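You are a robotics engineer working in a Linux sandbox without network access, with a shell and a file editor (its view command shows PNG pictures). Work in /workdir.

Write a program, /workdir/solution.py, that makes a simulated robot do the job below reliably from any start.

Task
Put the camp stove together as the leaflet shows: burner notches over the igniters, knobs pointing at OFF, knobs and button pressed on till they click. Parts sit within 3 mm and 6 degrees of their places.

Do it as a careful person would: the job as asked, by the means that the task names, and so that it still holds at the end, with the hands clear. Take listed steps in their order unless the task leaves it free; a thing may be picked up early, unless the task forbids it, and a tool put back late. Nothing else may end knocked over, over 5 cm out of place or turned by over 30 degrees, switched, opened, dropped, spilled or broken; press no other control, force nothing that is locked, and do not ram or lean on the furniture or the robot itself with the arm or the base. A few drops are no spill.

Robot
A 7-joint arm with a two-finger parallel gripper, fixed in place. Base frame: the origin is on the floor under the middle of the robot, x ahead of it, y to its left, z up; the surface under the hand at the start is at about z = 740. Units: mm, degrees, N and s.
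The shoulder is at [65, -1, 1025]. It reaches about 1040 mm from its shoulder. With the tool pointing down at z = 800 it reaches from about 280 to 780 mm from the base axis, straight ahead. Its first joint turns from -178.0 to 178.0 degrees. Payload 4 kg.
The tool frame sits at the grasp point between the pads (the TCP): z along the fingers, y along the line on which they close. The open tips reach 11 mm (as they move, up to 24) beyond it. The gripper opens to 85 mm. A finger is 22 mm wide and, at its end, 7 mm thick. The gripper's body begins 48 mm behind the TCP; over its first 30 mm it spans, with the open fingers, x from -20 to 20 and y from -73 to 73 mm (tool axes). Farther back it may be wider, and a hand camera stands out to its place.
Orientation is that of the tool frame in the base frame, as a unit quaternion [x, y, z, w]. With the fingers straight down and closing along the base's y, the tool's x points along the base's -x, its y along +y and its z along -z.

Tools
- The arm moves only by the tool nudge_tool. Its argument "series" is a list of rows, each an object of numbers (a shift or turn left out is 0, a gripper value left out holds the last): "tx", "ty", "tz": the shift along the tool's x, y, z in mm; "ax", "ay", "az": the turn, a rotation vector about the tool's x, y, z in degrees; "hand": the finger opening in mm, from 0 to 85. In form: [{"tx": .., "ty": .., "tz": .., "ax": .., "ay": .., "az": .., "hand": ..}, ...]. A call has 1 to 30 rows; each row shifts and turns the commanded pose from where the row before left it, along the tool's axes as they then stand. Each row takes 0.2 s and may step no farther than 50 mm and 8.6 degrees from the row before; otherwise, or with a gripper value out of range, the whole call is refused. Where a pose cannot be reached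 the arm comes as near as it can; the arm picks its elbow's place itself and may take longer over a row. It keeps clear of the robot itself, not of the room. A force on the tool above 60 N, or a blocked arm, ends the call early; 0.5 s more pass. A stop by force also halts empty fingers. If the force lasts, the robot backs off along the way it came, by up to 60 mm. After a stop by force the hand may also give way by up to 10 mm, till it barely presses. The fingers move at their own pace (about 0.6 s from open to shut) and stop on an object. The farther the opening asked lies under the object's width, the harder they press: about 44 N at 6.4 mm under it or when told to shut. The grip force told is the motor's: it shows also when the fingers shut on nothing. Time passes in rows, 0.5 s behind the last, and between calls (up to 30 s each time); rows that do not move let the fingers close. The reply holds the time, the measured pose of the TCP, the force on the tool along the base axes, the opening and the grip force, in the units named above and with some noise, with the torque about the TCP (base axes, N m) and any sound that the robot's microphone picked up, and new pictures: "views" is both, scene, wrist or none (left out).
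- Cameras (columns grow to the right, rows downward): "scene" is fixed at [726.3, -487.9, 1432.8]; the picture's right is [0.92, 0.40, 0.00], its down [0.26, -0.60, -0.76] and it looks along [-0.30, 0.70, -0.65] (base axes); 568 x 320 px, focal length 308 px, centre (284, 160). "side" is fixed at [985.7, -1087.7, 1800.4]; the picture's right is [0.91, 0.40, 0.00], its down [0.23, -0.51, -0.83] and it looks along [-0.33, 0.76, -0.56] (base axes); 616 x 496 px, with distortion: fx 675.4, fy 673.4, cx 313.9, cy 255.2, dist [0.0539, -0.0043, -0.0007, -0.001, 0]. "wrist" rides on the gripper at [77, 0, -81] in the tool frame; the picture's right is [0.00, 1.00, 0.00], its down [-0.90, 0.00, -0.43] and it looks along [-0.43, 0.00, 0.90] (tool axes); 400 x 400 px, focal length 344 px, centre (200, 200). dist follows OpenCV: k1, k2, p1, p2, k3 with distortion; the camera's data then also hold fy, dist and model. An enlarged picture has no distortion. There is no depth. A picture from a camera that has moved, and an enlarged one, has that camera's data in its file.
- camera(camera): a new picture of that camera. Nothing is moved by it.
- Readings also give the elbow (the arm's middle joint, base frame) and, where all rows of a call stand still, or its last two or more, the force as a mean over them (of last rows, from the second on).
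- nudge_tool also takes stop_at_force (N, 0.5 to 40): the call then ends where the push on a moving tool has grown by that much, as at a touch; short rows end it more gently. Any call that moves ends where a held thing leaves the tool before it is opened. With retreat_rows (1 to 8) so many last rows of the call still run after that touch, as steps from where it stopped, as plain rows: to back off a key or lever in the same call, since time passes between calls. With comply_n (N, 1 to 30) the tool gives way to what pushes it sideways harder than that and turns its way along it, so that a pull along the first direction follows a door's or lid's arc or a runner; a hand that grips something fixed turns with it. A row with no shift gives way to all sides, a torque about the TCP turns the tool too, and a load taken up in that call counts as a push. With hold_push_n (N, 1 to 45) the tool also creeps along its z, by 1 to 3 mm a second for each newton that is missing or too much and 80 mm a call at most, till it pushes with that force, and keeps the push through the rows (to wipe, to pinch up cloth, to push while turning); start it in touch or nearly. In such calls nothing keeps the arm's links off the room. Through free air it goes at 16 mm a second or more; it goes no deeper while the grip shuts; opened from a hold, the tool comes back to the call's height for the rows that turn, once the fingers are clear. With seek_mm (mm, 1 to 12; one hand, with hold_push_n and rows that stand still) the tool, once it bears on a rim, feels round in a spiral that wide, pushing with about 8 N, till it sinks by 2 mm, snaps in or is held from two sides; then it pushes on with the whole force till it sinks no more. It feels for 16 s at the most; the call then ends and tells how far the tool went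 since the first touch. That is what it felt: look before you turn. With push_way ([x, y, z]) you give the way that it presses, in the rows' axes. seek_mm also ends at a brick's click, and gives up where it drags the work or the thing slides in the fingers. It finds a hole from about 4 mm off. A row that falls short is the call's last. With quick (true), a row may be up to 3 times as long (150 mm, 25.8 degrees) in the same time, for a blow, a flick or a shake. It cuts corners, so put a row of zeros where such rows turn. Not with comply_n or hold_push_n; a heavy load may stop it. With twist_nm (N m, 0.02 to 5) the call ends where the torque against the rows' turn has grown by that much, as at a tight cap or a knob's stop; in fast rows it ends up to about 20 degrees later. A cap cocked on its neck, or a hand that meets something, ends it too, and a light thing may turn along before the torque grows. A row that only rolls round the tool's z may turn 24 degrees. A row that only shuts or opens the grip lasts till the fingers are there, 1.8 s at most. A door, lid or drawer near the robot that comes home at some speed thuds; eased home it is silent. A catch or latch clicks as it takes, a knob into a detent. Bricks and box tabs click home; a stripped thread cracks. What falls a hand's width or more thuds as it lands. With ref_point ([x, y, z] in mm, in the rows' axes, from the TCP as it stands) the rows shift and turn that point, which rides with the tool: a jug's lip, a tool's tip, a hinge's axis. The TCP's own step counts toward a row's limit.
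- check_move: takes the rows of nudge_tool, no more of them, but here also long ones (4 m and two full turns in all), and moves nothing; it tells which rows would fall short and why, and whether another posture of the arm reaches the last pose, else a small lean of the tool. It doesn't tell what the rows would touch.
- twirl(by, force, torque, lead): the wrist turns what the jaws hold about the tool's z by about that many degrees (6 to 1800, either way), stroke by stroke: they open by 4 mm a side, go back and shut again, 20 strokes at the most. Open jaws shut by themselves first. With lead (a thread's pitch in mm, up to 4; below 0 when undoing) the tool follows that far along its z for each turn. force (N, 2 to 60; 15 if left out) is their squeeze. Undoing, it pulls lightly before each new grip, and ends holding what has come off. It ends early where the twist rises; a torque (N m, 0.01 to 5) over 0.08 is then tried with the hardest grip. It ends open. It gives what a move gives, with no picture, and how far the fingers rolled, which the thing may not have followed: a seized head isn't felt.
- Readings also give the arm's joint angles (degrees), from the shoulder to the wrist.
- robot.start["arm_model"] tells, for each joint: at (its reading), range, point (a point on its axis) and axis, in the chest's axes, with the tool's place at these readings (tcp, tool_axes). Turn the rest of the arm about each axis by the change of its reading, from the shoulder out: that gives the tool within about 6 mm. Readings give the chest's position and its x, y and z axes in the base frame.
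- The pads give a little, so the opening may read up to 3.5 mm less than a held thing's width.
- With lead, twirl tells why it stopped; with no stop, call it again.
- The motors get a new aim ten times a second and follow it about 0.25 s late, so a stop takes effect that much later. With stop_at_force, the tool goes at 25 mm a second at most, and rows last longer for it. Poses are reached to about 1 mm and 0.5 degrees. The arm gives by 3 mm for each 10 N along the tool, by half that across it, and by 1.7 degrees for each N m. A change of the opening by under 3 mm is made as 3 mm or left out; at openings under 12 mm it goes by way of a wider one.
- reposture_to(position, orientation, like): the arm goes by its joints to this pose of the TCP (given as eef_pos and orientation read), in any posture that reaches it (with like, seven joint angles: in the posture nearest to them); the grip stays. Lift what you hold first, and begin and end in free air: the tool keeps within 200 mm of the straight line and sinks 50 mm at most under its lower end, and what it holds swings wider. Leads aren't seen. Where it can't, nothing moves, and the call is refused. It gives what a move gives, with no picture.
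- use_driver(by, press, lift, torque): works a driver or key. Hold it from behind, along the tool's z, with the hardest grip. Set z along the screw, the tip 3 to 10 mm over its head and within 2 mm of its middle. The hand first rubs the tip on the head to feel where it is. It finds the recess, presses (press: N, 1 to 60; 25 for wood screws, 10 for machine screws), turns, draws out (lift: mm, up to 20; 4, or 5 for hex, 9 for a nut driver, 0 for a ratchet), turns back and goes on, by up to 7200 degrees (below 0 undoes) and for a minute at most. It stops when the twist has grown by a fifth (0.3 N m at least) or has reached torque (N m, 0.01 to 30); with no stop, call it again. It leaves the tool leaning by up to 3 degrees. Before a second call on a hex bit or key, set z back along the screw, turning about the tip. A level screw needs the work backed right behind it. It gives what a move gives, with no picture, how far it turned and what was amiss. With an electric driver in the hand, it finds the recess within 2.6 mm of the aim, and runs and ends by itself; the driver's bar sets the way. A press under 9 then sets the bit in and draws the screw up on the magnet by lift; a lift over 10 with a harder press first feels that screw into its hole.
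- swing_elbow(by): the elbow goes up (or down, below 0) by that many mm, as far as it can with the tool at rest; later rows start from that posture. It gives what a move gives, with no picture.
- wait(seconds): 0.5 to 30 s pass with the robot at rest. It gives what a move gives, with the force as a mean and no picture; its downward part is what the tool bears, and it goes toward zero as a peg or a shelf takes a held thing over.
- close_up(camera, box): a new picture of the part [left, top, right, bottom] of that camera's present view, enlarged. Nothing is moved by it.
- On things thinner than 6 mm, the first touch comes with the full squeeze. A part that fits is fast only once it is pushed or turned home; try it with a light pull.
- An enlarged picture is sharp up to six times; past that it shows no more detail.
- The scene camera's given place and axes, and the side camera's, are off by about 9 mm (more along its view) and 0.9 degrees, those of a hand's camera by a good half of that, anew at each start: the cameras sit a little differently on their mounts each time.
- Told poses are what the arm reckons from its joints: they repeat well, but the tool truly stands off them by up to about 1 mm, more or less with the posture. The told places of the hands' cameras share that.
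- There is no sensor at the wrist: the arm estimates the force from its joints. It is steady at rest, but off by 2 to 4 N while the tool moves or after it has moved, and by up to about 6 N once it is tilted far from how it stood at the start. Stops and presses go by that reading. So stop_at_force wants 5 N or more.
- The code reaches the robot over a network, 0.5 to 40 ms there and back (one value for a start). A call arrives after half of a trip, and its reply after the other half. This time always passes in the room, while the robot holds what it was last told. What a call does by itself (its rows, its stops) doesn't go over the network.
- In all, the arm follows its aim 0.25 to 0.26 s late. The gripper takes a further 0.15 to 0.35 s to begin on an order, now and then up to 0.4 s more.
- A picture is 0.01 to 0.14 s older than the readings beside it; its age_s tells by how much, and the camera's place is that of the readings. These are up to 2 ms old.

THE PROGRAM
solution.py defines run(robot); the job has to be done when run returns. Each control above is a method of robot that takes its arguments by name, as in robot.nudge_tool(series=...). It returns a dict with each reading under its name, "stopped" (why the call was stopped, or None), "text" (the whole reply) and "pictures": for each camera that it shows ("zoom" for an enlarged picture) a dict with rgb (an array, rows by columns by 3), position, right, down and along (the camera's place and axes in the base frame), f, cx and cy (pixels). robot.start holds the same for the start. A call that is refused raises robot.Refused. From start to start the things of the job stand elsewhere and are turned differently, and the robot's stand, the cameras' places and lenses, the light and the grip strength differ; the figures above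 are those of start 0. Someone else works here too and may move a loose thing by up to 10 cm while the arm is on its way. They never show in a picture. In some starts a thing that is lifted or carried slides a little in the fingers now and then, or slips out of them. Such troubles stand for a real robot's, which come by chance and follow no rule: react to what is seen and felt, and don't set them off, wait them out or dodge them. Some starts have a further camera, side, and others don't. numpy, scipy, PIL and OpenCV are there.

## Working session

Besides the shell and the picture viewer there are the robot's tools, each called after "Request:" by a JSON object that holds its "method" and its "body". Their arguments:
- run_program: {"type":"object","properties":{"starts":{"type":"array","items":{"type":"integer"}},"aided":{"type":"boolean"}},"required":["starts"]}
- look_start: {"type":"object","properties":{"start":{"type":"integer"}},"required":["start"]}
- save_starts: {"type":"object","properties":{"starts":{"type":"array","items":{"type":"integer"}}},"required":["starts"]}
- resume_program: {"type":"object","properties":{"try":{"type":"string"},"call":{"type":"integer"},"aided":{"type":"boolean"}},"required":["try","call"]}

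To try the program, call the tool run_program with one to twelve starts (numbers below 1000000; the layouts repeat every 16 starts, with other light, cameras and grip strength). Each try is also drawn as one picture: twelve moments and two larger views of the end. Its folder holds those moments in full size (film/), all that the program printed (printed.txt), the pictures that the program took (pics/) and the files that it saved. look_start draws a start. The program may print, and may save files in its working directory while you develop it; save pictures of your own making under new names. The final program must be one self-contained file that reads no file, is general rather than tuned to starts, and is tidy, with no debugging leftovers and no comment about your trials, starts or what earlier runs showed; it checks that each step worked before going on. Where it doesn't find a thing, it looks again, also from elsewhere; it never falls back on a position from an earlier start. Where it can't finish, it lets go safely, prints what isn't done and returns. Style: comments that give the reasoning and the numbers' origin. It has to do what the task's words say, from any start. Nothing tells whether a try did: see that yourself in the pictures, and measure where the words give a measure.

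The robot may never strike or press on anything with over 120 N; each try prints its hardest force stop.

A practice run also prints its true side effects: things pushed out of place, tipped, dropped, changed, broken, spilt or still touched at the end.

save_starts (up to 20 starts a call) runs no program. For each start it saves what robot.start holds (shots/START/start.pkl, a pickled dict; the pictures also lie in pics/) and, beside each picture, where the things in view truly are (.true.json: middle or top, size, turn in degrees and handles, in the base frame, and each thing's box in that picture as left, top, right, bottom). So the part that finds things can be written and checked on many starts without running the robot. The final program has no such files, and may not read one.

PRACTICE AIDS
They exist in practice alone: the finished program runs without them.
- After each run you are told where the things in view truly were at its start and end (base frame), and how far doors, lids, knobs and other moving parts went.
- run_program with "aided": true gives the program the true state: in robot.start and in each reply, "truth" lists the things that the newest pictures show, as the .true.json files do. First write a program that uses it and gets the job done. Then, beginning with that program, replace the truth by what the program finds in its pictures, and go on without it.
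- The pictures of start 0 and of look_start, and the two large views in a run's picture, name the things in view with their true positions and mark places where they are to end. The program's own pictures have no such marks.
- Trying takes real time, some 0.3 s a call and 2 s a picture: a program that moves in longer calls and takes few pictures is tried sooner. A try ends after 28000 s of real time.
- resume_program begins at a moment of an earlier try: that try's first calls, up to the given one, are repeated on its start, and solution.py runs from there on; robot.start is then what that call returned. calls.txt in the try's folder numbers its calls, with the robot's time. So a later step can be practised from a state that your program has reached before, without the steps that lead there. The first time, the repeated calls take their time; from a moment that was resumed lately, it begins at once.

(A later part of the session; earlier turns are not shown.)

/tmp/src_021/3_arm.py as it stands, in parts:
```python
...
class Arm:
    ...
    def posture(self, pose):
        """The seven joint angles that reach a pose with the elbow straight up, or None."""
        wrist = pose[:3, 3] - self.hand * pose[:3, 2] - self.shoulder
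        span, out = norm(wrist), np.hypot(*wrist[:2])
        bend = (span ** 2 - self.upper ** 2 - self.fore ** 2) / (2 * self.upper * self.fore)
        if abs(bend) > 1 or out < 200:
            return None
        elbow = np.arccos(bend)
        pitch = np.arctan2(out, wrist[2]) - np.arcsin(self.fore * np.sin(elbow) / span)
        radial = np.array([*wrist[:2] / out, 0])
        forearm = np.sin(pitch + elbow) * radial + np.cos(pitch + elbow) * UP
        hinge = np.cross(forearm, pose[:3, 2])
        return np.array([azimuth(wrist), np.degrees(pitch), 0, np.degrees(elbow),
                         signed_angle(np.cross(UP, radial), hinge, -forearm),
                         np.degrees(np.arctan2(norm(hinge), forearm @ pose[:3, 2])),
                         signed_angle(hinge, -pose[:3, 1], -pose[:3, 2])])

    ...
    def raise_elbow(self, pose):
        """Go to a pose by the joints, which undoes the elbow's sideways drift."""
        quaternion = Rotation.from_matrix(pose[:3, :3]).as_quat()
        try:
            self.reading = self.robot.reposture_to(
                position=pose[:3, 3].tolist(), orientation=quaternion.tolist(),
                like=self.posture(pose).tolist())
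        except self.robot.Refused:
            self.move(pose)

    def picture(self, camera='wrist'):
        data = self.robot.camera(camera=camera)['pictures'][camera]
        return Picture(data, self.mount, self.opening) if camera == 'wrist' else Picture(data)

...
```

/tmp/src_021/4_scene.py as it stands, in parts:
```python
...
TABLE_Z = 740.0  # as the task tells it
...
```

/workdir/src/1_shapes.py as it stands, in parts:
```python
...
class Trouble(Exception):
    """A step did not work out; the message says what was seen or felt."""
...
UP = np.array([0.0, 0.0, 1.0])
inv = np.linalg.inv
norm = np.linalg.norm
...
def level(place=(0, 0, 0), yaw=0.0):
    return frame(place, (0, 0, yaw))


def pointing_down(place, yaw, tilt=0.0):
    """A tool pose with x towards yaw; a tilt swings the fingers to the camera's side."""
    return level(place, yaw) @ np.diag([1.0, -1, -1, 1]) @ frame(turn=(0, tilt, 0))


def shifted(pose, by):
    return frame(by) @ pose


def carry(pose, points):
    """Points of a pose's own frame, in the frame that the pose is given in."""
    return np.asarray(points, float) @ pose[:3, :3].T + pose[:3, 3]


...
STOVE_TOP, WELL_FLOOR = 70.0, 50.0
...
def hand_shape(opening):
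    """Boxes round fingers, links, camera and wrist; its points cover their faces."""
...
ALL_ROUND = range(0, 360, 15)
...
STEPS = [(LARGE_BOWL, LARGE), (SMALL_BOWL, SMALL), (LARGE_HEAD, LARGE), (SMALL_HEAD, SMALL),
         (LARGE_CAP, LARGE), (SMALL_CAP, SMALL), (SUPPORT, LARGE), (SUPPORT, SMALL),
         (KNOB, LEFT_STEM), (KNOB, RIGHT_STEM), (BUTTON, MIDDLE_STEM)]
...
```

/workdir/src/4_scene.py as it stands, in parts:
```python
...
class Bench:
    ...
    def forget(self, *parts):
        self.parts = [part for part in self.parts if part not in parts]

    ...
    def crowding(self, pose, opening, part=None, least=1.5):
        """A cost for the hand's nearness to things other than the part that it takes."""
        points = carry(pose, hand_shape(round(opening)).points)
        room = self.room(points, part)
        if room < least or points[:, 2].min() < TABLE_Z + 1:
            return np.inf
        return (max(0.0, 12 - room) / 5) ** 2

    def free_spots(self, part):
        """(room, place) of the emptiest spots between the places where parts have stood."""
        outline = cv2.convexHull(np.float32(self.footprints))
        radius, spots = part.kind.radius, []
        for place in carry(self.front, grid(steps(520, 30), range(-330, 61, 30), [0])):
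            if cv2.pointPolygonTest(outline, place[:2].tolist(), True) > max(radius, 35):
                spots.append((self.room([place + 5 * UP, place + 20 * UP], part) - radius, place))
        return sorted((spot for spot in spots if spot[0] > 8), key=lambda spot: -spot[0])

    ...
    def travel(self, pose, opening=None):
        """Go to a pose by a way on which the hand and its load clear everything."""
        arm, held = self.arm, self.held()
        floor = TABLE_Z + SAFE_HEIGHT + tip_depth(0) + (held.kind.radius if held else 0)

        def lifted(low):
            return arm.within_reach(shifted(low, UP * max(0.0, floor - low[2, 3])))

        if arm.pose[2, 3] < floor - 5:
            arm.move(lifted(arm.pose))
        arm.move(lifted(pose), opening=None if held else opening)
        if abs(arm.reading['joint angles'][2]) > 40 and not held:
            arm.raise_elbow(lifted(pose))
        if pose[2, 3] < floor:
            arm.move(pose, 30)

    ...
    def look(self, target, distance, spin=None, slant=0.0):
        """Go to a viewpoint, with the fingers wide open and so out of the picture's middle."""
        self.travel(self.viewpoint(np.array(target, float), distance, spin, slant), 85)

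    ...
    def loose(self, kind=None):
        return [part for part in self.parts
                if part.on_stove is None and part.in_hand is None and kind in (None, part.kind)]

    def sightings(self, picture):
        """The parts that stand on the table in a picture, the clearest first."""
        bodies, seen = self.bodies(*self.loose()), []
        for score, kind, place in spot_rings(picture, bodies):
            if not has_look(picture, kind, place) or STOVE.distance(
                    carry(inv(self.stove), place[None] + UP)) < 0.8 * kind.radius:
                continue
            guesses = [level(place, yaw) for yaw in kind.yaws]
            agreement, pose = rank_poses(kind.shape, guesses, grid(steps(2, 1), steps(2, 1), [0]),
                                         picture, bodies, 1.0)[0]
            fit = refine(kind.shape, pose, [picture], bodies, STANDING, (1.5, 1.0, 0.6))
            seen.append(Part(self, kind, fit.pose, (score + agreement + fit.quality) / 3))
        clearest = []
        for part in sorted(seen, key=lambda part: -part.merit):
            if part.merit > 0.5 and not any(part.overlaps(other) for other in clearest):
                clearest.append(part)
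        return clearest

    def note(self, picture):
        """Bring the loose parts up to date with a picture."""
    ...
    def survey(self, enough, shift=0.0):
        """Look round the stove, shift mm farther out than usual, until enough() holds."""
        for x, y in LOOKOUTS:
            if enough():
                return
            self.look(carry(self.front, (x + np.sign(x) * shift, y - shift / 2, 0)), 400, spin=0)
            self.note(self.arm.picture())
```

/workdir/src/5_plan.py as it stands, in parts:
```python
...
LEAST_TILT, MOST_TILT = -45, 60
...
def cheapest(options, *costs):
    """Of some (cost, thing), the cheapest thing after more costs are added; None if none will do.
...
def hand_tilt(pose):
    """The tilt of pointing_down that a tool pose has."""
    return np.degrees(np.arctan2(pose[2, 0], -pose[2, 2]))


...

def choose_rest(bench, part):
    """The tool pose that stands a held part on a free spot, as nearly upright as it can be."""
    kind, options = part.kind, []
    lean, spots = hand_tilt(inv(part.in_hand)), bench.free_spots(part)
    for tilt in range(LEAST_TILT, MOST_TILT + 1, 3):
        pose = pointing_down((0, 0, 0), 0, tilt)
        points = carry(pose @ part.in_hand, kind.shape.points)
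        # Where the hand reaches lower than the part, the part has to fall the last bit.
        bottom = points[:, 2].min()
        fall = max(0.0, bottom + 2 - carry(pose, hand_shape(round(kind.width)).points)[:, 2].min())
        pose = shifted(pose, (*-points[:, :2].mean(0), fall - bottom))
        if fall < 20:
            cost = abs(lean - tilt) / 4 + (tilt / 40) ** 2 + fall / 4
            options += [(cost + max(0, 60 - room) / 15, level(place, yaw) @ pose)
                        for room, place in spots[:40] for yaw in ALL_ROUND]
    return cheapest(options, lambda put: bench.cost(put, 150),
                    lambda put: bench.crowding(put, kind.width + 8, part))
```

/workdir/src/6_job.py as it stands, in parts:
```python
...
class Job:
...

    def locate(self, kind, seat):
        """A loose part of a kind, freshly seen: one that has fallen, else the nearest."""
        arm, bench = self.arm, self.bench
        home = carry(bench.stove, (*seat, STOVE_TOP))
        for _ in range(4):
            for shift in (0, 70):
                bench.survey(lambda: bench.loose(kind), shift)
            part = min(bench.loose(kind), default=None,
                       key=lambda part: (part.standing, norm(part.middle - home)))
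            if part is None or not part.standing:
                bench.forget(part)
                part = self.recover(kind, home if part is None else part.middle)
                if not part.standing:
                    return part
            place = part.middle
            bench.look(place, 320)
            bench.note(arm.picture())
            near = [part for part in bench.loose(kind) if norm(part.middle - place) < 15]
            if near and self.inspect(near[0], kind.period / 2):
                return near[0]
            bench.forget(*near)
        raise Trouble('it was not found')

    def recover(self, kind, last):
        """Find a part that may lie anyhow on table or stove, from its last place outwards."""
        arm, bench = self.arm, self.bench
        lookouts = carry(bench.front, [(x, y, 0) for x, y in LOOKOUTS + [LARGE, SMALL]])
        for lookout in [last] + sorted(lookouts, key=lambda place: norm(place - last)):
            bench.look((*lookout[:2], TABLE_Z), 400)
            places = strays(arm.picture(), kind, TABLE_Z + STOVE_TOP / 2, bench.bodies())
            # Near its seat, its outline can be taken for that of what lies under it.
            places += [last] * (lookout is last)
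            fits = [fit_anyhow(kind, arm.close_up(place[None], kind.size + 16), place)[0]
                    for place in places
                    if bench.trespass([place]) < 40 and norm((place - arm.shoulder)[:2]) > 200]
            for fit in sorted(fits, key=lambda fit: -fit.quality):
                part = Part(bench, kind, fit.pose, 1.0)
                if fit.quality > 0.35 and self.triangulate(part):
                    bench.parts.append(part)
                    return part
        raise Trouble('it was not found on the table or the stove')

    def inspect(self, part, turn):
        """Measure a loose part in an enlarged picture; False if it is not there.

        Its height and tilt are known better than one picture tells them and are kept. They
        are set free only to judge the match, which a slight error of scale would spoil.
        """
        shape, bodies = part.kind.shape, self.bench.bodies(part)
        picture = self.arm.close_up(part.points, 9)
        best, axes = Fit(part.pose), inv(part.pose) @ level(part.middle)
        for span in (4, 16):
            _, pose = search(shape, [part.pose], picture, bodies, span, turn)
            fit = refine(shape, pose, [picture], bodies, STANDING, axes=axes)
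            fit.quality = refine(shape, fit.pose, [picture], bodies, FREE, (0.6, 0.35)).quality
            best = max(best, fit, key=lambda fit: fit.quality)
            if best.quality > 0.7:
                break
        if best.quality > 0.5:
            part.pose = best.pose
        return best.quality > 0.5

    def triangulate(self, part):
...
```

```bash
cd /workdir && cat dev/dbg.py dev/inject.py dev/mk.sh dev/fall.py dev/plan2.py dev/lib.py; ls runs | tail -30
```

```text
# ======================= development only =======================
import time as _time
np.set_printoptions(precision=2, suppress=True, linewidth=200)
_log = open('log.txt', 'w')
_state = dict(n=0, calls=0, job=None, where='')
def _p(*a):
    print(*a, file=_log, flush=True)
def _d(pose):
    return f'{pose[:3,3]} {turn_of(pose)}'
_refine = refine
_pinit = Picture.__init__
def _pinit2(self, data, mount=np.eye(4), opening=None):
    _pinit(self, data, mount, opening); self.opening_ = opening
Picture.__init__ = _pinit2
_pending = []
def _flush():
    if not _pending: return
    fit, shape, pic, bodies, caller = max(_pending, key=lambda e: round(e[0].quality, 2))
    qs = ' '.join('%.2f' % e[0].quality for e in _pending)
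    _pending.clear(); _state['last'] = fit
    _state['n'] += 1
    im = cv2.resize(pic.rgb, None, fx=1.5, fy=1.5, interpolation=cv2.INTER_CUBIC)
    which, n = pic.edges(shape, fit.pose, bodies)
    for u in (pic.project(carry(fit.pose, shape.points[which])) + 0.5) * 1.5 - 0.5:
        cv2.circle(im, (int(round(u[0] * 16)), int(round(u[1] * 16))), 14, (255, 0, 0), -1, cv2.LINE_AA, 4)
    cv2.imwrite(f"fit_{_state['n']:03d}_{caller}.jpg", im[..., ::-1])
    import pickle
    names = {id(k.shape): k.name for k in KINDS}; names[id(STOVE)] = 'stove'
    pickle.dump(dict(png=cv2.imencode('.png', pic.rgb)[1], told=pic.told, mount=pic.mount, focal=pic.focal, middle=pic.middle, opening=pic.opening_, shape=names[id(shape)], pose=fit.pose, quality=fit.quality, bodies=[(names[id(b)], q) for b, q in bodies], caller=caller), open(f"fit_{_state['n']:03d}.pkl", 'wb'))
    _p(f"      fit {_state['n']} {caller} q={fit.quality:.2f} n={len(which)} ({qs}) spread={fit.spread}")
def refine(shape, pose, pictures, bodies, *a, **k):
    fit = _refine(shape, pose, pictures, bodies, *a, **k)
    import sys
    caller = sys._getframe(1).f_code.co_name
    if caller not in ('sightings', 'note', 'calibrate', 'fit_anyhow', 'fit_in_views'):
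        if _pending and (_pending[0][2] is not pictures[0] or _pending[0][1] is not shape): _flush()
        _pending.append((fit, shape, pictures[0], bodies, caller))
    return fit
_nudge = Arm.nudge
def _nudge2(self, rows, **o):
    _flush()
    r = _nudge(self, rows, **o)
    t = self.reading
    extra = [k for k in t if k not in ('stopped', 'text', 'clock', 'eef_pos', 'orientation', 'ft_force', 'moment', 'gripper_width', 'gripper_force', 'joint angles', 'elbow', 'chest position', 'chest axes', 'pictures', 'truth') and not k.startswith('joints allow') and k != 'mean force']
    if r or o or extra or 'reach' in t['text'] or any('hand' in x for x in rows[:1]) and len(rows) <= 3:
        _p(f"      nudge t={t['clock']} {o} pos={t['eef_pos']} F={t['ft_force']} w={t['gripper_width']} gf={t['gripper_force']} stopped={r and r[:110]} {[(k, t[k]) for k in extra]}", t['text'][:300] if 'reach' in t['text'] else '')
    return r
Arm.nudge = _nudge2
_move = Arm.move
def _move2(self, pose, *a, **k):
    import sys
    far = norm(pose[:3,3]-self.pose[:3,3])
    try:
        _move(self, pose, *a, **k)
    finally:
        m = inv(pose) @ self.pose
        if _state.get('moves') or norm(m[:3,3]) > 4: _p(f'        move {sys._getframe(1).f_code.co_name} {far:.0f} miss {_d(m)}')
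Arm.move = _move2
_state['moves'] = False
def _wrap(cls, name, after=None):
    f = getattr(cls, name)
    def g(self, *a, **k):
        job = self
        part = a[0] if a and isinstance(a[0], Part) else None
        before = None if part is None or part.in_hand is None else part.in_hand.copy(), job.bench.stove
        _state['fits'] = []
        try:
            r = f(self, *a, **k)
        except Trouble as e:
            _flush()
            _p(f"  !! {name} t={job.arm.reading['clock']}: {e}")
            raise
        _flush()
        _p(f"  {name} t={job.arm.reading['clock']}", after(job, a, r, before) if after else '')
        return r
    setattr(cls, name, g)
def _heldchange(job, a, r, before):
    h = a[0].in_hand
    return f"change {h[:3,3]-before[0][:3,3]} {turn_of(h @ inv(before[0]))} F={job.arm.reading['ft_force']} w={job.arm.opening}"
_wrap(Job, 'prepare', lambda j, a, r, b: f'stove {_d(j.bench.stove)} mount {_d(j.arm.mount)} parts {len(j.bench.parts)}')
_wrap(Job, 'locate', lambda j, a, r, b: f'===== {r.kind.name} {_d(r.pose)}')
_wrap(Job, 'inspect', lambda j, a, r, b: f'{r} {_d(a[0].pose)}')
_wrap(Job, 'triangulate', lambda j, a, r, b: f'{r} {_d(a[0].pose)}')
_wrap(Job, 'take', lambda j, a, r, b: f"tilt {np.degrees(np.arcsin(j.arm.pose[2,0])):.0f} q={j.arm.reading['joint angles']}")
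_wrap(Job, 'measure_held', _heldchange)
_wrap(Job, 'carry_over', lambda j, a, r, b: f"q={j.arm.reading['joint angles']}")
_wrap(Job, 'is_down', lambda j, a, r, b: f'{r} part in goal ' + _d(inv(a[1]) @ a[0].pose))
_wrap(Job, 'put_on', lambda j, a, r, b: f"stove change {_d(inv(b[1]) @ j.bench.stove)}")
_wrap(Job, 'release')
_wrap(Job, 'verify', lambda j, a, r, b: f'{_d(inv(a[0].pose) @ _state["last"].pose)} stove change {_d(inv(b[1]) @ j.bench.stove)}')
_run = run
def run(robot):
    try:
        _run(robot)
    finally:
        _p('cpu', _time.process_time())
_wrap(Job, 'press')

_wrap(Job, 'recover', lambda j, a, r, b: f'{r.kind.name} {_d(r.pose)} tilt {tilt_of(r.pose):.0f} from {a[1]}')
_wrap(Job, 'empty_hand')
_fiv = fit_in_views
def fit_in_views(shape, pose, first, second, bodies):
    fit = _fiv(shape, pose, first, second, bodies)
    if _pending and _pending[0][4] != 'views': _flush()
    _pending.append((fit, shape, first, bodies, 'views'))
    return fit
_strays = strays
def strays(*a):
    r = _strays(*a); _p('      strays', np.round(r)); return r
def drop(job, part, seat, mode, rng):
    """Take a part and let it fall. Returns the place under the hand."""
    arm, bench, kind = job.arm, job.bench, part.kind
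    if mode == 'flip':
        opts = [(e, part.pose @ grip_pose(kind, x, y, yaw, t)) for x, y, yaw, e in kind.grips for t in (-30,)]
        take = cheapest(opts, lambda t: bench.cost(t, 150), lambda t: bench.crowding(t, wide_opening(kind), part))
        if take is None: mode = 'path'
        else:
            job.take(part, inv(part.pose) @ take)
            opts = []
            for tilt in (rng.choice([50, 60, 70]),):
                pose = pointing_down((0, 0, 0), 0, tilt)
                pts = carry(pose @ part.in_hand, kind.shape.points)
                low = min(pts[:, 2].min() - 10, carry(pose, hand_shape(40).points)[:, 2].min() - 12)
                pose = shifted(pose, (*-pts[:, :2].mean(0), -low))
                opts += [(max(0, 60 - room) / 15 + rng.random(), level(place, yaw) @ pose) for room, place in bench.free_spots(part)[:40] for yaw in ALL_ROUND]
            put = cheapest(opts, lambda p: bench.cost(p, 150), lambda p: bench.crowding(p, kind.width + 8, part, 6))
            if put is None: mode = 'here'
            else:
                bench.travel(put)
                arm.grip(min(85, kind.width + 20))
    if mode == 'path':
        job.take(part, choose_grasp(bench, part, job.seats(kind, seat)))
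    if mode in ('path', 'here'):
        height = bench.carrying_height(part)
        arm.move(arm.within_reach(shifted(arm.pose, UP * (height - part.pose[2, 3]))), 20)
        goal = choose_goal(bench, part, job.seats(kind, seat))
        rows = arm.route(job.aim(part, goal, height - goal[2, 3]), 35) if goal is not None else [{}]
        k = min(22, int(len(rows) * rng.uniform(0.05, 0.8)))
        rows[k]['hand'] = float(kind.width + 14)
        arm.nudge(rows[:min(25, k + 2)] + [{}] * 4)
    return mode


FLIP=0.5
_install = Job.install
_dropped = set()
def _install2(job, step):
    if not _dropped:
        _state['rng'] = np.random.default_rng(int(job.arm.robot.start['pictures']['scene']['rgb'].sum()) % 100000)
    rng = _state['rng']
    if step not in _dropped:
        _dropped.add(step)
        kind, seat = step
        part = job.locate(kind, seat)
        mode = drop(job, part, seat, 'flip' if rng.random() < FLIP and kind.radius < 40 else 'path', rng)
        raise Trouble('INJECTED ' + mode)
    return _install(job, step)
Job.install = _install2
#!/bin/sh
cd /workdir; cat src/[1-9]*.py dev/dbg.py $1 > solution.py
import sys; sys.path.insert(0,'/workdir/dev')
from lib import *
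from multiprocessing import Pool
cv2.setNumThreads(1)
np.set_printoptions(precision=2,suppress=True,linewidth=200)
def solve(f):
    d=loaddrop(f); rng=np.random.default_rng(len(f)+int(f[-6:-4])+int(os.environ.get('SEED',0)))
    kind=KIND[sys.argv[2]] if len(sys.argv)>2 else d['kind']; pics=d['pics']; bodies=d['bodies']
    place=d['centre']+np.append(rng.normal(0,1+kind.radius/12,2),0)
    t0=time.time()
    first=fit_anyhow(kind,pics[0],place)[0]
    middle=carry(first.pose,UP*kind.height/2); e0=middle-d['centre']
    t1=time.time()
    out=[(fit_in_views(kind.shape,f.pose,*v,bodies),f.quality) for v in (pics[1:],pics[:0:-1]) for f in [first]+fit_anyhow(kind,v[0],middle)[:4]]
    out=sorted([(g.quality,q,g.pose) for g,q in out],key=lambda o:-o[0])
    q,q1,pose=out[0]
    rival=[o for o in out if o[2][:3,2]@pose[:3,2]<0.9]
    err=carry(pose,UP*kind.height/2)-d['centre']
    low=carry(pose,kind.shape.points)[:,2].min()-740
    line='%-7s %-18s first %.2f dz %3d  q %.2f tilt %3d low %5.1f err %.1f rival %.2f/%3d  t %.0f'%(d['name'],d['kind'].name,first.quality,e0[2],q,tilt_of(pose),low,norm(err),rival[0][0] if rival else 0,tilt_of(rival[0][2]) if rival else 0,time.time()-t0)
    p=d['pics'][1]; p.rgb=(np.sqrt(p.rgb/255)*255).astype(np.uint8)
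    return KINDS.index(d['kind']),line,draw(p,[(kind.shape,pose)],d['bodies'],1),d['name']
if __name__=='__main__':
    with Pool(2) as P: R=sorted(P.map(solve,sorted(glob.glob(sys.argv[1])),1),key=lambda r:r[0])
    for r in R: print(r[1])
    sheet([r[2] for r in R],[r[3] for r in R],8,220,'/tmp/m.png')
import sys; sys.path.insert(0,'/workdir/dev')
from plan import *
rng=np.random.default_rng(0)
for s in range(0,16,3):
  for tau in (180,90):
    b=bench_of(s); out=[]; t0=time.time()
    for kind,seat in STEPS:
        home=carry(b.stove,(*seat,0))
        part=min(b.loose(kind),key=lambda p:norm(p.pose[:3,3]-home))
        was=part.pose
        R=level(yaw=rng.uniform(0,360))@frame(turn=(0,tau if kind.radius<40 or tau==180 else 30,0))@level(yaw=rng.uniform(0,360))
        pts=carry(R,kind.shape.points)
        part.pose=shifted(R,was[:3,3]-[*pts[:,:2].mean(0),pts[:,2].min()])
        g=choose_pinch(b,part)
        if g is None: out.append('    --     ')
        else:
            tk=hand_tilt(part.pose@g); part.in_hand=inv(g)
            put=choose_rest(b,part)
            out.append('%3d>  --   '%tk if put is None else '%3d>%3d:%3d'%(tk,hand_tilt(put),tilt_of(put@part.in_hand)))
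        part.in_hand=None
        part.on_stove=level((*seat,kind.seat_z))
    print('%2d'%s,tau,' | '.join(out),round(time.time()-t0,1),flush=True)
import glob, json, sys, os, time
import numpy as np
from PIL import Image
src=''.join(open(f).read() for f in sorted(glob.glob('/workdir/src/[1-9]*.py')))
exec(compile(src,'src','exec'))
def load(f):
    d=json.load(open(f[:-4]+'.json')); d['rgb']=np.array(Image.open(f).convert('RGB'))
    return d
def truth(s):
    t={}
    for f in glob.glob(f'/workdir/shots/{s%16}/pics/*.true.json'):
        for x in json.load(open(f))['things']: t[(x['name'],tuple(x['centre']))]=x
    return list(t.values())
def survey_dir(s):
    return '/workdir/runs/006_start0' if s==0 else glob.glob(f'/workdir/runs/00[78]_start{s}')[0]
def survey(s):
    d=survey_dir(s); cal=np.load(d+'/cal.npz')
    return cal,[Picture(load(f),cal['mount'],85) for f in sorted(glob.glob(d+'/pics/*wrist.png'))[-6:]]
def draw(pic,items,bodies=(),scale=2):
    im=cv2.resize(pic.rgb,None,fx=scale,fy=scale,interpolation=cv2.INTER_CUBIC)
    for shape,pose in items:
        which,n=pic.edges(shape,pose,[b for b in bodies if b[0] is not shape])
        for u in (pic.project(carry(pose,shape.points[which]))+0.5)*scale-0.5:
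            cv2.circle(im,(int(round(u[0]*16)),int(round(u[1]*16))),12,(255,0,0),-1,cv2.LINE_AA,4)
    return im
import pickle
SHAPES={k.name:k.shape for k in KINDS}; SHAPES['stove']=STOVE
KIND={k.name:k for k in KINDS}
def loadfit(f):
    d=pickle.load(open(f,'rb')); t=d['told']
    pic=Picture(dict(rgb=cv2.imdecode(d['png'],1),right=t[:3,0],down=t[:3,1],along=t[:3,2],position=t[:3,3],f=d['focal'],cx=d['middle'][0]+.5,cy=d['middle'][1]+.5),d['mount'],d['opening'])
    return d,pic,[(SHAPES[n],q) for n,q in d['bodies']]
def unpack(d):
    t=d['told']
    return Picture(dict(rgb=cv2.imdecode(d['png'],1),right=t[:3,0],down=t[:3,1],along=t[:3,2],position=t[:3,3],f=d['focal'],cx=d['middle'][0]+.5,cy=d['middle'][1]+.5),d['mount'],d['opening'])
def loaddrop(f):
    d=pickle.load(open(f,'rb')); d['wide']=unpack(d['wide']); d['pics']=[unpack(p) for p in d['pics']]
    d['bodies']=[(SHAPES[n],q) for n,q in d['bodies']]; d['kind']=KIND[d['kind']]; d['name']=f.split('/')[-2][4:].replace('start','s')+'/'+f[-6:-4]
    return d
def sheet(ims,labels,cols,size,out):
    T=[]
    for im,l in zip(ims,labels):
        im=cv2.resize(im,(size,size),interpolation=cv2.INTER_AREA); cv2.putText(im,l,(3,13),0,0.42,(255,255,0),1,cv2.LINE_AA); T.append(im)
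    while len(T)%cols: T.append(0*T[0])
    Image.fromarray(np.vstack([np.hstack(T[i:i+cols]) for i in range(0,len(T),cols)])).save(out)
019_start26
019_start27
019_start28
019_start29
019_start30
019_start31
019_start32
019_start33
020_start24
020_start28
020_start30
020_start31
021_start0
021_start10
021_start14
021_start5
022_start0
022_start10
022_start14
022_start5
023_start0
023_start10
023_start14
023_start5
024_start10
024_start13
024_start15
024_start3
024_start8
024_start9
```

View /workdir/start0/pics/000_side.png

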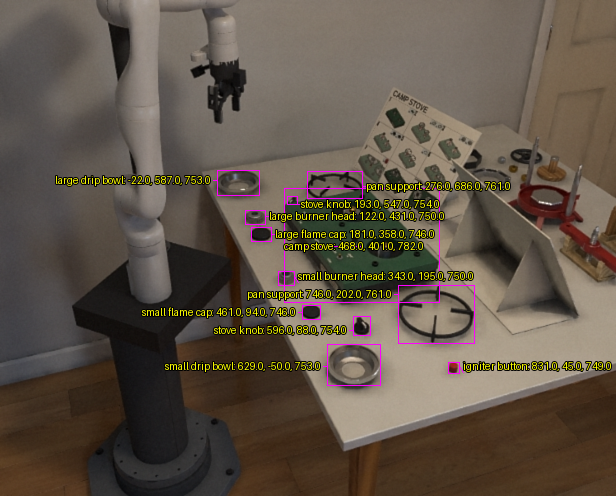

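```bash
cd /workdir && cp -r src /tmp/src_025 && python - <<'E'
import re
p='src/5_plan.py'; s=open(p).read()
old=s[s.index('def choose_rest'):]
new='''def choose_rest(bench, part):
    """The tool pose that stands a held part on a free spot, as nearly upright as it can be.

    A disc that is let go at up to 65 degrees falls on to its underside by itself.
    """
    kind, options = part.kind, []
    lean, spots = hand_tilt(inv(part.in_hand)), bench.free_spots(part)
    for tilt in range(LEAST_TILT, 81, 5):
        pose = pointing_down((0, 0, 0), 0, tilt)
        points = carry(pose @ part.in_hand, kind.shape.points)
        # Where the hand reaches lower than the part, the part has to fall the last bit.
        bottom = points[:, 2].min()
        fall = max(0.0, bottom + 3 - carry(pose, hand_shape(round(kind.width)).points)[:, 2].min())
        pose = shifted(pose, (*-points[:, :2].mean(0), fall - bottom))
        if fall < 25:
            cost = ((lean - tilt) / 15) ** 2 + (max(0, abs(tilt) - 45) / 15) ** 2 + fall / 8
            options += [(cost + max(0, 60 - room) / 15, level(place, yaw) @ pose)
                        for room, place in spots[:40] for yaw in ALL_ROUND]
    return cheapest(options, lambda put: bench.cost(put, 150),
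                    lambda put: bench.crowding(put, kind.width + 8, part))
'''
s=s.replace(old,new); open(p,'w').write(s)

p='src/4_scene.py'; s=open(p).read()
s=s.replace('''        room = self.room(points, part)
        if room < least or points[:, 2].min() < TABLE_Z + 1:
            return np.inf
''','''        room = self.room(points, part)
        if room < least or points[:, 2].min() < TABLE_Z + 1:
            return np.inf
        # The forearm, 45 mm in radius, may leave the wrist in any direction.
        if self.room(carry(pose, [-self.arm.hand * UP]), part) < 90:
            return np.inf
''')
s=s.replace('''            if cv2.pointPolygonTest(outline, place[:2].tolist(), True) > max(radius, 35):
                spots.append((self.room([place + 5 * UP, place + 20 * UP], part) - radius, place))
''','''            inside = cv2.pointPolygonTest(outline, place[:2].tolist(), True)
            if inside > max(radius, 35):
                room = self.room([place + 5 * UP, place + 20 * UP], part) - radius
                spots.append((min(room, inside), place))
''')
s=s.replace('''        if abs(arm.reading['joint angles'][2]) > 40 and not held:
            arm.raise_elbow(lifted(pose))
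''','''        joints = arm.reading['joint angles']
        if (abs(joints[2]) > 40 or joints[5] < 0) and not held:
            arm.raise_elbow(lifted(pose))
''')
open(p,'w').write(s)

p='src/3_arm.py'; s=open(p).read()
s=s.replace('''        """Go to a pose by the joints, which undoes the elbow's sideways drift."""
        quaternion = Rotation.from_matrix(pose[:3, :3]).as_quat()
        try:
            self.reading = self.robot.reposture_to(
                position=pose[:3, 3].tolist(), orientation=quaternion.tolist(),
                like=self.posture(pose).tolist())
''','''        """Go to a pose by the joints, which undoes a sagging elbow or a flipped wrist."""
        quaternion, joints = Rotation.from_matrix(pose[:3, :3]).as_quat(), self.posture(pose)
        if joints is None:
            raise Trouble('a pose was out of reach')
        try:
            self.reading = self.robot.reposture_to(
                position=pose[:3, 3].tolist(), orientation=quaternion.tolist(),
                like=joints.tolist())
''')
open(p,'w').write(s)

p='src/6_job.py'; s=open(p).read()
s=s.replace('''        if best.quality > 0.5:
            part.pose = best.pose
        return best.quality > 0.5
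''','''        # A toppled part is seen at a graze, where fewer of its edges show clearly.
        there = best.quality > (0.5 if part.standing else 0.3)
        if there:
            part.pose = best.pose
        return there
''')
open(p,'w').write(s)
E
cat dev/plan.py; python dev/plan2.py
```

```text
import sys; sys.path.insert(0,'/workdir/dev')
from lib import *
import pickle
def bench_of(s):
    st=pickle.load(open(f'/workdir/shots/{s}/start.pkl','rb'))
    class R: start=st
    a=Arm(R); b=Bench(a); cal=np.load(survey_dir(s)+'/cal.npz'); b.stove=cal['stove']; b.front=cal['front']
    for t in truth(s):
        for k in KINDS:
            if t['name'].replace('stove ','')==k.name:
                b.parts.append(Part(b,k,level((*t['centre'][:2],740),t['yaw']),1)); b.footprints+=b.parts[-1].points[::5,:2].tolist()
    return b
if __name__=='__main__':
  print(len(hand_shape(40).points))
  for s in range(16):
    b=bench_of(s); out=[]; t0=time.time()
    for kind,seat in STEPS:
        home=carry(b.stove,(*seat,0))
        part=min(b.loose(kind),key=lambda p:norm(p.pose[:3,3]-home))
        goals=[b.stove@level((*seat,kind.seat_z),y) for y in range(0,360,kind.period or 15)]
        g=choose_grasp(b,part,goals)
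        out.append('   --   ' if g is None else '%4.1f/%3d'%(b.cost(part.pose@g),np.degrees(np.arcsin(g[2,0]))))
        part.on_stove=level((*seat,kind.seat_z))
    print('%2d'%s,' '.join(out),round(time.time()-t0,1),flush=True)
 0 180     --      |     --      | -42> 75: 62 | -42> 75: 63 | -42> 75: 62 | -42> 75: 63 |  29>-45:105 | -29> 80: 70 | -42> 75: 63 | -42> 75: 62 | -42> 70: 68 29.6
 0 90  29>  0:  0 | -29>  0:  0 | -18> 55: 16 | -42> 40:  7 | -18> 55: 16 | -18> 55: 16 |  -3> 25:  0 |   5>-25:  0 | -18> 55: 16 | -36> 45:  8 | -42> 45:  3 18.0
 3 180     --      |     --      | -42> 75: 62 | -42> 75: 62 | -42> 75: 62 | -42> 75: 62 |  48>-45: 87 |  29>-45:105 | -42> 75: 62 | -42> 75: 63 | -42> 70: 68 26.4
 3 90  53> 45:  3 |  29>  0:  0 | -36> 45:  9 | -36> 45:  8 | -36> 45:  8 | -23> 50: 15 |  15> 40:  2 |  -1>-25:  0 | -42> 40:  8 | -18> 55: 16 |   0> 65: 25 20.4
 6 180     --      |     --      | -42> 75: 62 | -42> 75: 62 | -42> 75: 62 | -42> 75: 62 | -29> 80: 70 |  42>-45: 93 | -42> 70: 68 | -42> 75: 62 | -42> 70: 68 31.3
 6 90 -29>  0:  0 | -29>  0:  0 | -42> 40:  8 | -24> 50: 15 | -42> 40:  8 |   0> 65: 24 |   5> 20:  1 |  20> 40:  2 | -18> 55: 16 |  -5> 59: 24 | -42> 45:  3 23.8
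 9 180     --      |     --      | -42> 75: 62 | -42> 75: 62 | -42> 75: 62 | -42> 75: 62 | -29> 80: 70 | -36> 80: 63 | -42> 75: 62 | -42> 75: 63 | -42> 70: 68 23.8
 9 90  50>  --    |  44> 55: 10 | -36> 45:  9 | -42> 40:  8 | -41> 40:  8 |     --      |  24> 50:  3 |  27> 45:  3 |   0> 65: 25 |   6> 65: 31 | -24> 55: 10 15.7
12 180     --      |     --      | -42> 70: 68 | -42> 70: 68 | -42> 70: 68 | -42> 70: 68 | -29> 80: 70 |  29>-45:105 | -42> 75: 63 | -42> 75: 62 | -42> 70: 68 25.6
12 90  29>  0:  0 |  29>  0:  0 | -41> 40:  8 | -18> 55: 16 | -30> 50:  9 |   0>-45: 45 |  24> 50:  4 |  23> 45:  3 | -23> 55: 10 | -12> 59: 18 |   0>-45: 45 20.9
15 180     --      |     --      | -42> 75: 63 | -42> 75: 62 | -42> 75: 62 | -42> 75: 62 | -29> 80: 70 | -36> 75: 68 | -42> 75: 63 | -42> 75: 63 | -42> 70: 68 25.8
15 90 -29>  0:  0 |  52> 45:  3 | -23> 50: 16 | -18> 55: 16 | -42> 40:  8 |  -5> 59: 24 |   8> 20:  1 |  52> 50: 10 |  17>-45: 27 | -36> 45:  8 |   0> 65: 25 17.0
```

```bash
cd /workdir && python - <<'E'
p='src/3_arm.py'; s=open(p).read()
s=s.replace("if abs(bend) > 1 or out < 200:","if abs(bend) > 1 or out < 199:")
open(p,'w').write(s)
p='src/4_scene.py'; s=open(p).read()
s=s.replace('''    def sightings(self, picture):
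''','''    def lacks(self, kind):
        """Whether the leaflet has more parts of a kind than are known."""
        return (sum(part.kind is kind for part in self.parts)
                < sum(other is kind for other, _ in STEPS))

    def sightings(self, picture):
''')
open(p,'w').write(s)
p='src/6_job.py'; s=open(p).read()
old=s[s.index('    def locate('):s.index('    def recover(')]
new='''    def locate(self, kind, seat):
        """A loose part of a kind, freshly seen.

        One that is lost or has fallen comes first, since it may lie in its twin's way.
        """
        arm, bench = self.arm, self.bench
        home = carry(bench.stove, (*seat, STOVE_TOP))
        for _ in range(4):
            for shift in (0, 70):
                bench.survey(lambda: not bench.lacks(kind), shift)
            fallen = [part for part in bench.loose(kind) if not part.standing]
            if fallen or bench.lacks(kind):
                bench.forget(*fallen)
                part = self.recover(kind, fallen[0].middle if fallen else home)
                if not part.standing:
                    return part
            place = min((part.middle for part in bench.loose(kind)),
                        key=lambda middle: norm(middle - home))
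            bench.look(place, 320)
            bench.note(arm.picture())
            near = [part for part in bench.loose(kind) if norm(part.middle - place) < 15]
            if near and self.inspect(near[0], kind.period / 2):
                return near[0]
            bench.forget(*near)
        raise Trouble('it was not found')

'''
s=s.replace(old,new); open(p,'w').write(s)
E
time python dev/fall.py 'runs/021_*/drop_*.pkl'
```

```text
s0/09   large drip bowl    first 0.99 dz   1  q 0.92 tilt   0 low  -0.1 err 1.3 rival 0.35/161  t 20
s10/09  large drip bowl    first 0.97 dz   1  q 0.99 tilt   0 low   1.1 err 2.3 rival 0.00/  0  t 18
s0/10   small drip bowl    first 0.99 dz   1  q 0.94 tilt   0 low   0.5 err 1.5 rival 0.00/  0  t 15
s10/10  small drip bowl    first 0.98 dz   1  q 0.89 tilt   0 low   0.5 err 1.4 rival 0.00/  0  t 15
s0/00   large burner head  first 0.94 dz   0  q 0.82 tilt 179 low   0.1 err 0.3 rival 0.45/131  t 10
s10/00  large burner head  first 0.90 dz   0  q 0.77 tilt 179 low  -0.1 err 0.7 rival 0.32/130  t 10
s5/00   large burner head  first 0.94 dz   1  q 0.84 tilt 179 low   0.2 err 0.8 rival 0.33/134  t 10
s0/01   small burner head  first 0.95 dz   2  q 0.93 tilt   3 low  70.7 err 1.4 rival 0.43/ 22  t 10
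s10/01  small burner head  first 0.88 dz   0  q 0.77 tilt 179 low   0.3 err 0.9 rival 0.49/128  t 10
s14/01  small burner head  first 0.83 dz   0  q 0.89 tilt  11 low  72.9 err 0.1 rival 0.26/ 61  t 10
s0/02   large flame cap    first 0.99 dz   0  q 0.95 tilt   0 low  70.3 err 0.4 rival 0.36/167  t 7
s10/02  large flame cap    first 0.83 dz   1  q 0.85 tilt 179 low  -0.3 err 0.6 rival 0.44/ 12  t 8
s14/02  large flame cap    first 0.90 dz   1  q 0.82 tilt 179 low   0.3 err 1.1 rival 0.42/ 14  t 8
s5/02   large flame cap    first 0.99 dz   0  q 0.86 tilt   5 low  68.4 err 0.6 rival 0.63/174  t 7
s0/03   small flame cap    first 0.97 dz   0  q 0.87 tilt 179 low   0.5 err 1.1 rival 0.48/133  t 8
s10/03  small flame cap    first 0.85 dz   1  q 0.83 tilt  90 low   0.2 err 1.0 rival 0.65/ 91  t 9
s14/03  small flame cap    first 0.98 dz   0  q 0.84 tilt 179 low   0.5 err 1.3 rival 0.00/  0  t 8
s5/03   small flame cap    first 0.88 dz   0  q 0.89 tilt  90 low   0.9 err 0.7 rival 0.66/ 89  t 8
s0/08   pan support        first 0.90 dz   0  q 0.90 tilt  34 low   0.4 err 1.6 rival 0.50/145  t 31
s10/07  pan support        first 0.44 dz  -1  q 0.86 tilt  34 low   0.5 err 1.2 rival 0.45/145  t 30
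s10/08  pan support        first 0.86 dz   0  q 0.87 tilt   8 low  53.2 err 1.1 rival 0.55/171  t 26
s14/07  pan support        first 0.88 dz   0  q 0.92 tilt   0 low   1.1 err 0.8 rival 0.41/179  t 31
s14/08  pan support        first 0.91 dz   0  q 0.88 tilt 179 low   0.9 err 0.9 rival 0.55/  0  t 31
s5/07   pan support        first 0.82 dz   3  q 0.82 tilt 179 low   1.1 err 1.1 rival 0.61/  0  t 33
s5/08   pan support        first 0.86 dz   0  q 0.88 tilt  34 low   0.3 err 0.7 rival 0.53/145  t 30
s0/04   knob               first 1.00 dz   3  q 0.96 tilt 179 low   0.6 err 1.5 rival 0.00/  0  t 11
s0/05   knob               first 0.96 dz   0  q 0.83 tilt   0 low   0.8 err 0.8 rival 0.65/178  t 11
s10/04  knob               first 0.88 dz   1  q 0.89 tilt 130 low   0.6 err 0.4 rival 0.38/ 28  t 11
s10/05  knob               first 0.96 dz   0  q 0.82 tilt   0 low  70.1 err 0.7 rival 0.65/178  t 11
s14/04  knob               first 0.86 dz   1  q 0.87 tilt 130 low   0.6 err 0.7 rival 0.33/ 53  t 11
s14/05  knob               first 0.99 dz   3  q 0.94 tilt 179 low  -0.0 err 0.7 rival 0.51/  1  t 11
s5/04   knob               first 0.95 dz   0  q 0.84 tilt   2 low   0.1 err 0.6 rival 0.66/177  t 11
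s5/05   knob               first 0.56 dz  -8  q 0.77 tilt  89 low   0.1 err 0.2 rival 0.40/ 75  t 11
s0/06   igniter button     first 1.00 dz   0  q 0.98 tilt 179 low   0.9 err 0.9 rival 0.57/153  t 11
s10/06  igniter button     first 0.82 dz   1  q 0.93 tilt  90 low   0.4 err 0.9 rival 0.64/ 90  t 11
s14/06  igniter button     first 1.00 dz   0  q 0.97 tilt 179 low   0.2 err 0.8 rival 0.00/  0  t 10
s5/06   igniter button     first 0.81 dz   0  q 0.90 tilt  90 low  -0.9 err 0.9 rival 0.42/128  t 11
real	4m30.621s
user	8m39.179s
sys	0m14.245s
```

```bash
cd /workdir && sh dev/mk.sh dev/inject.py && python -c "import solution" && rm -f log.txt
```

```text
(no output)
```

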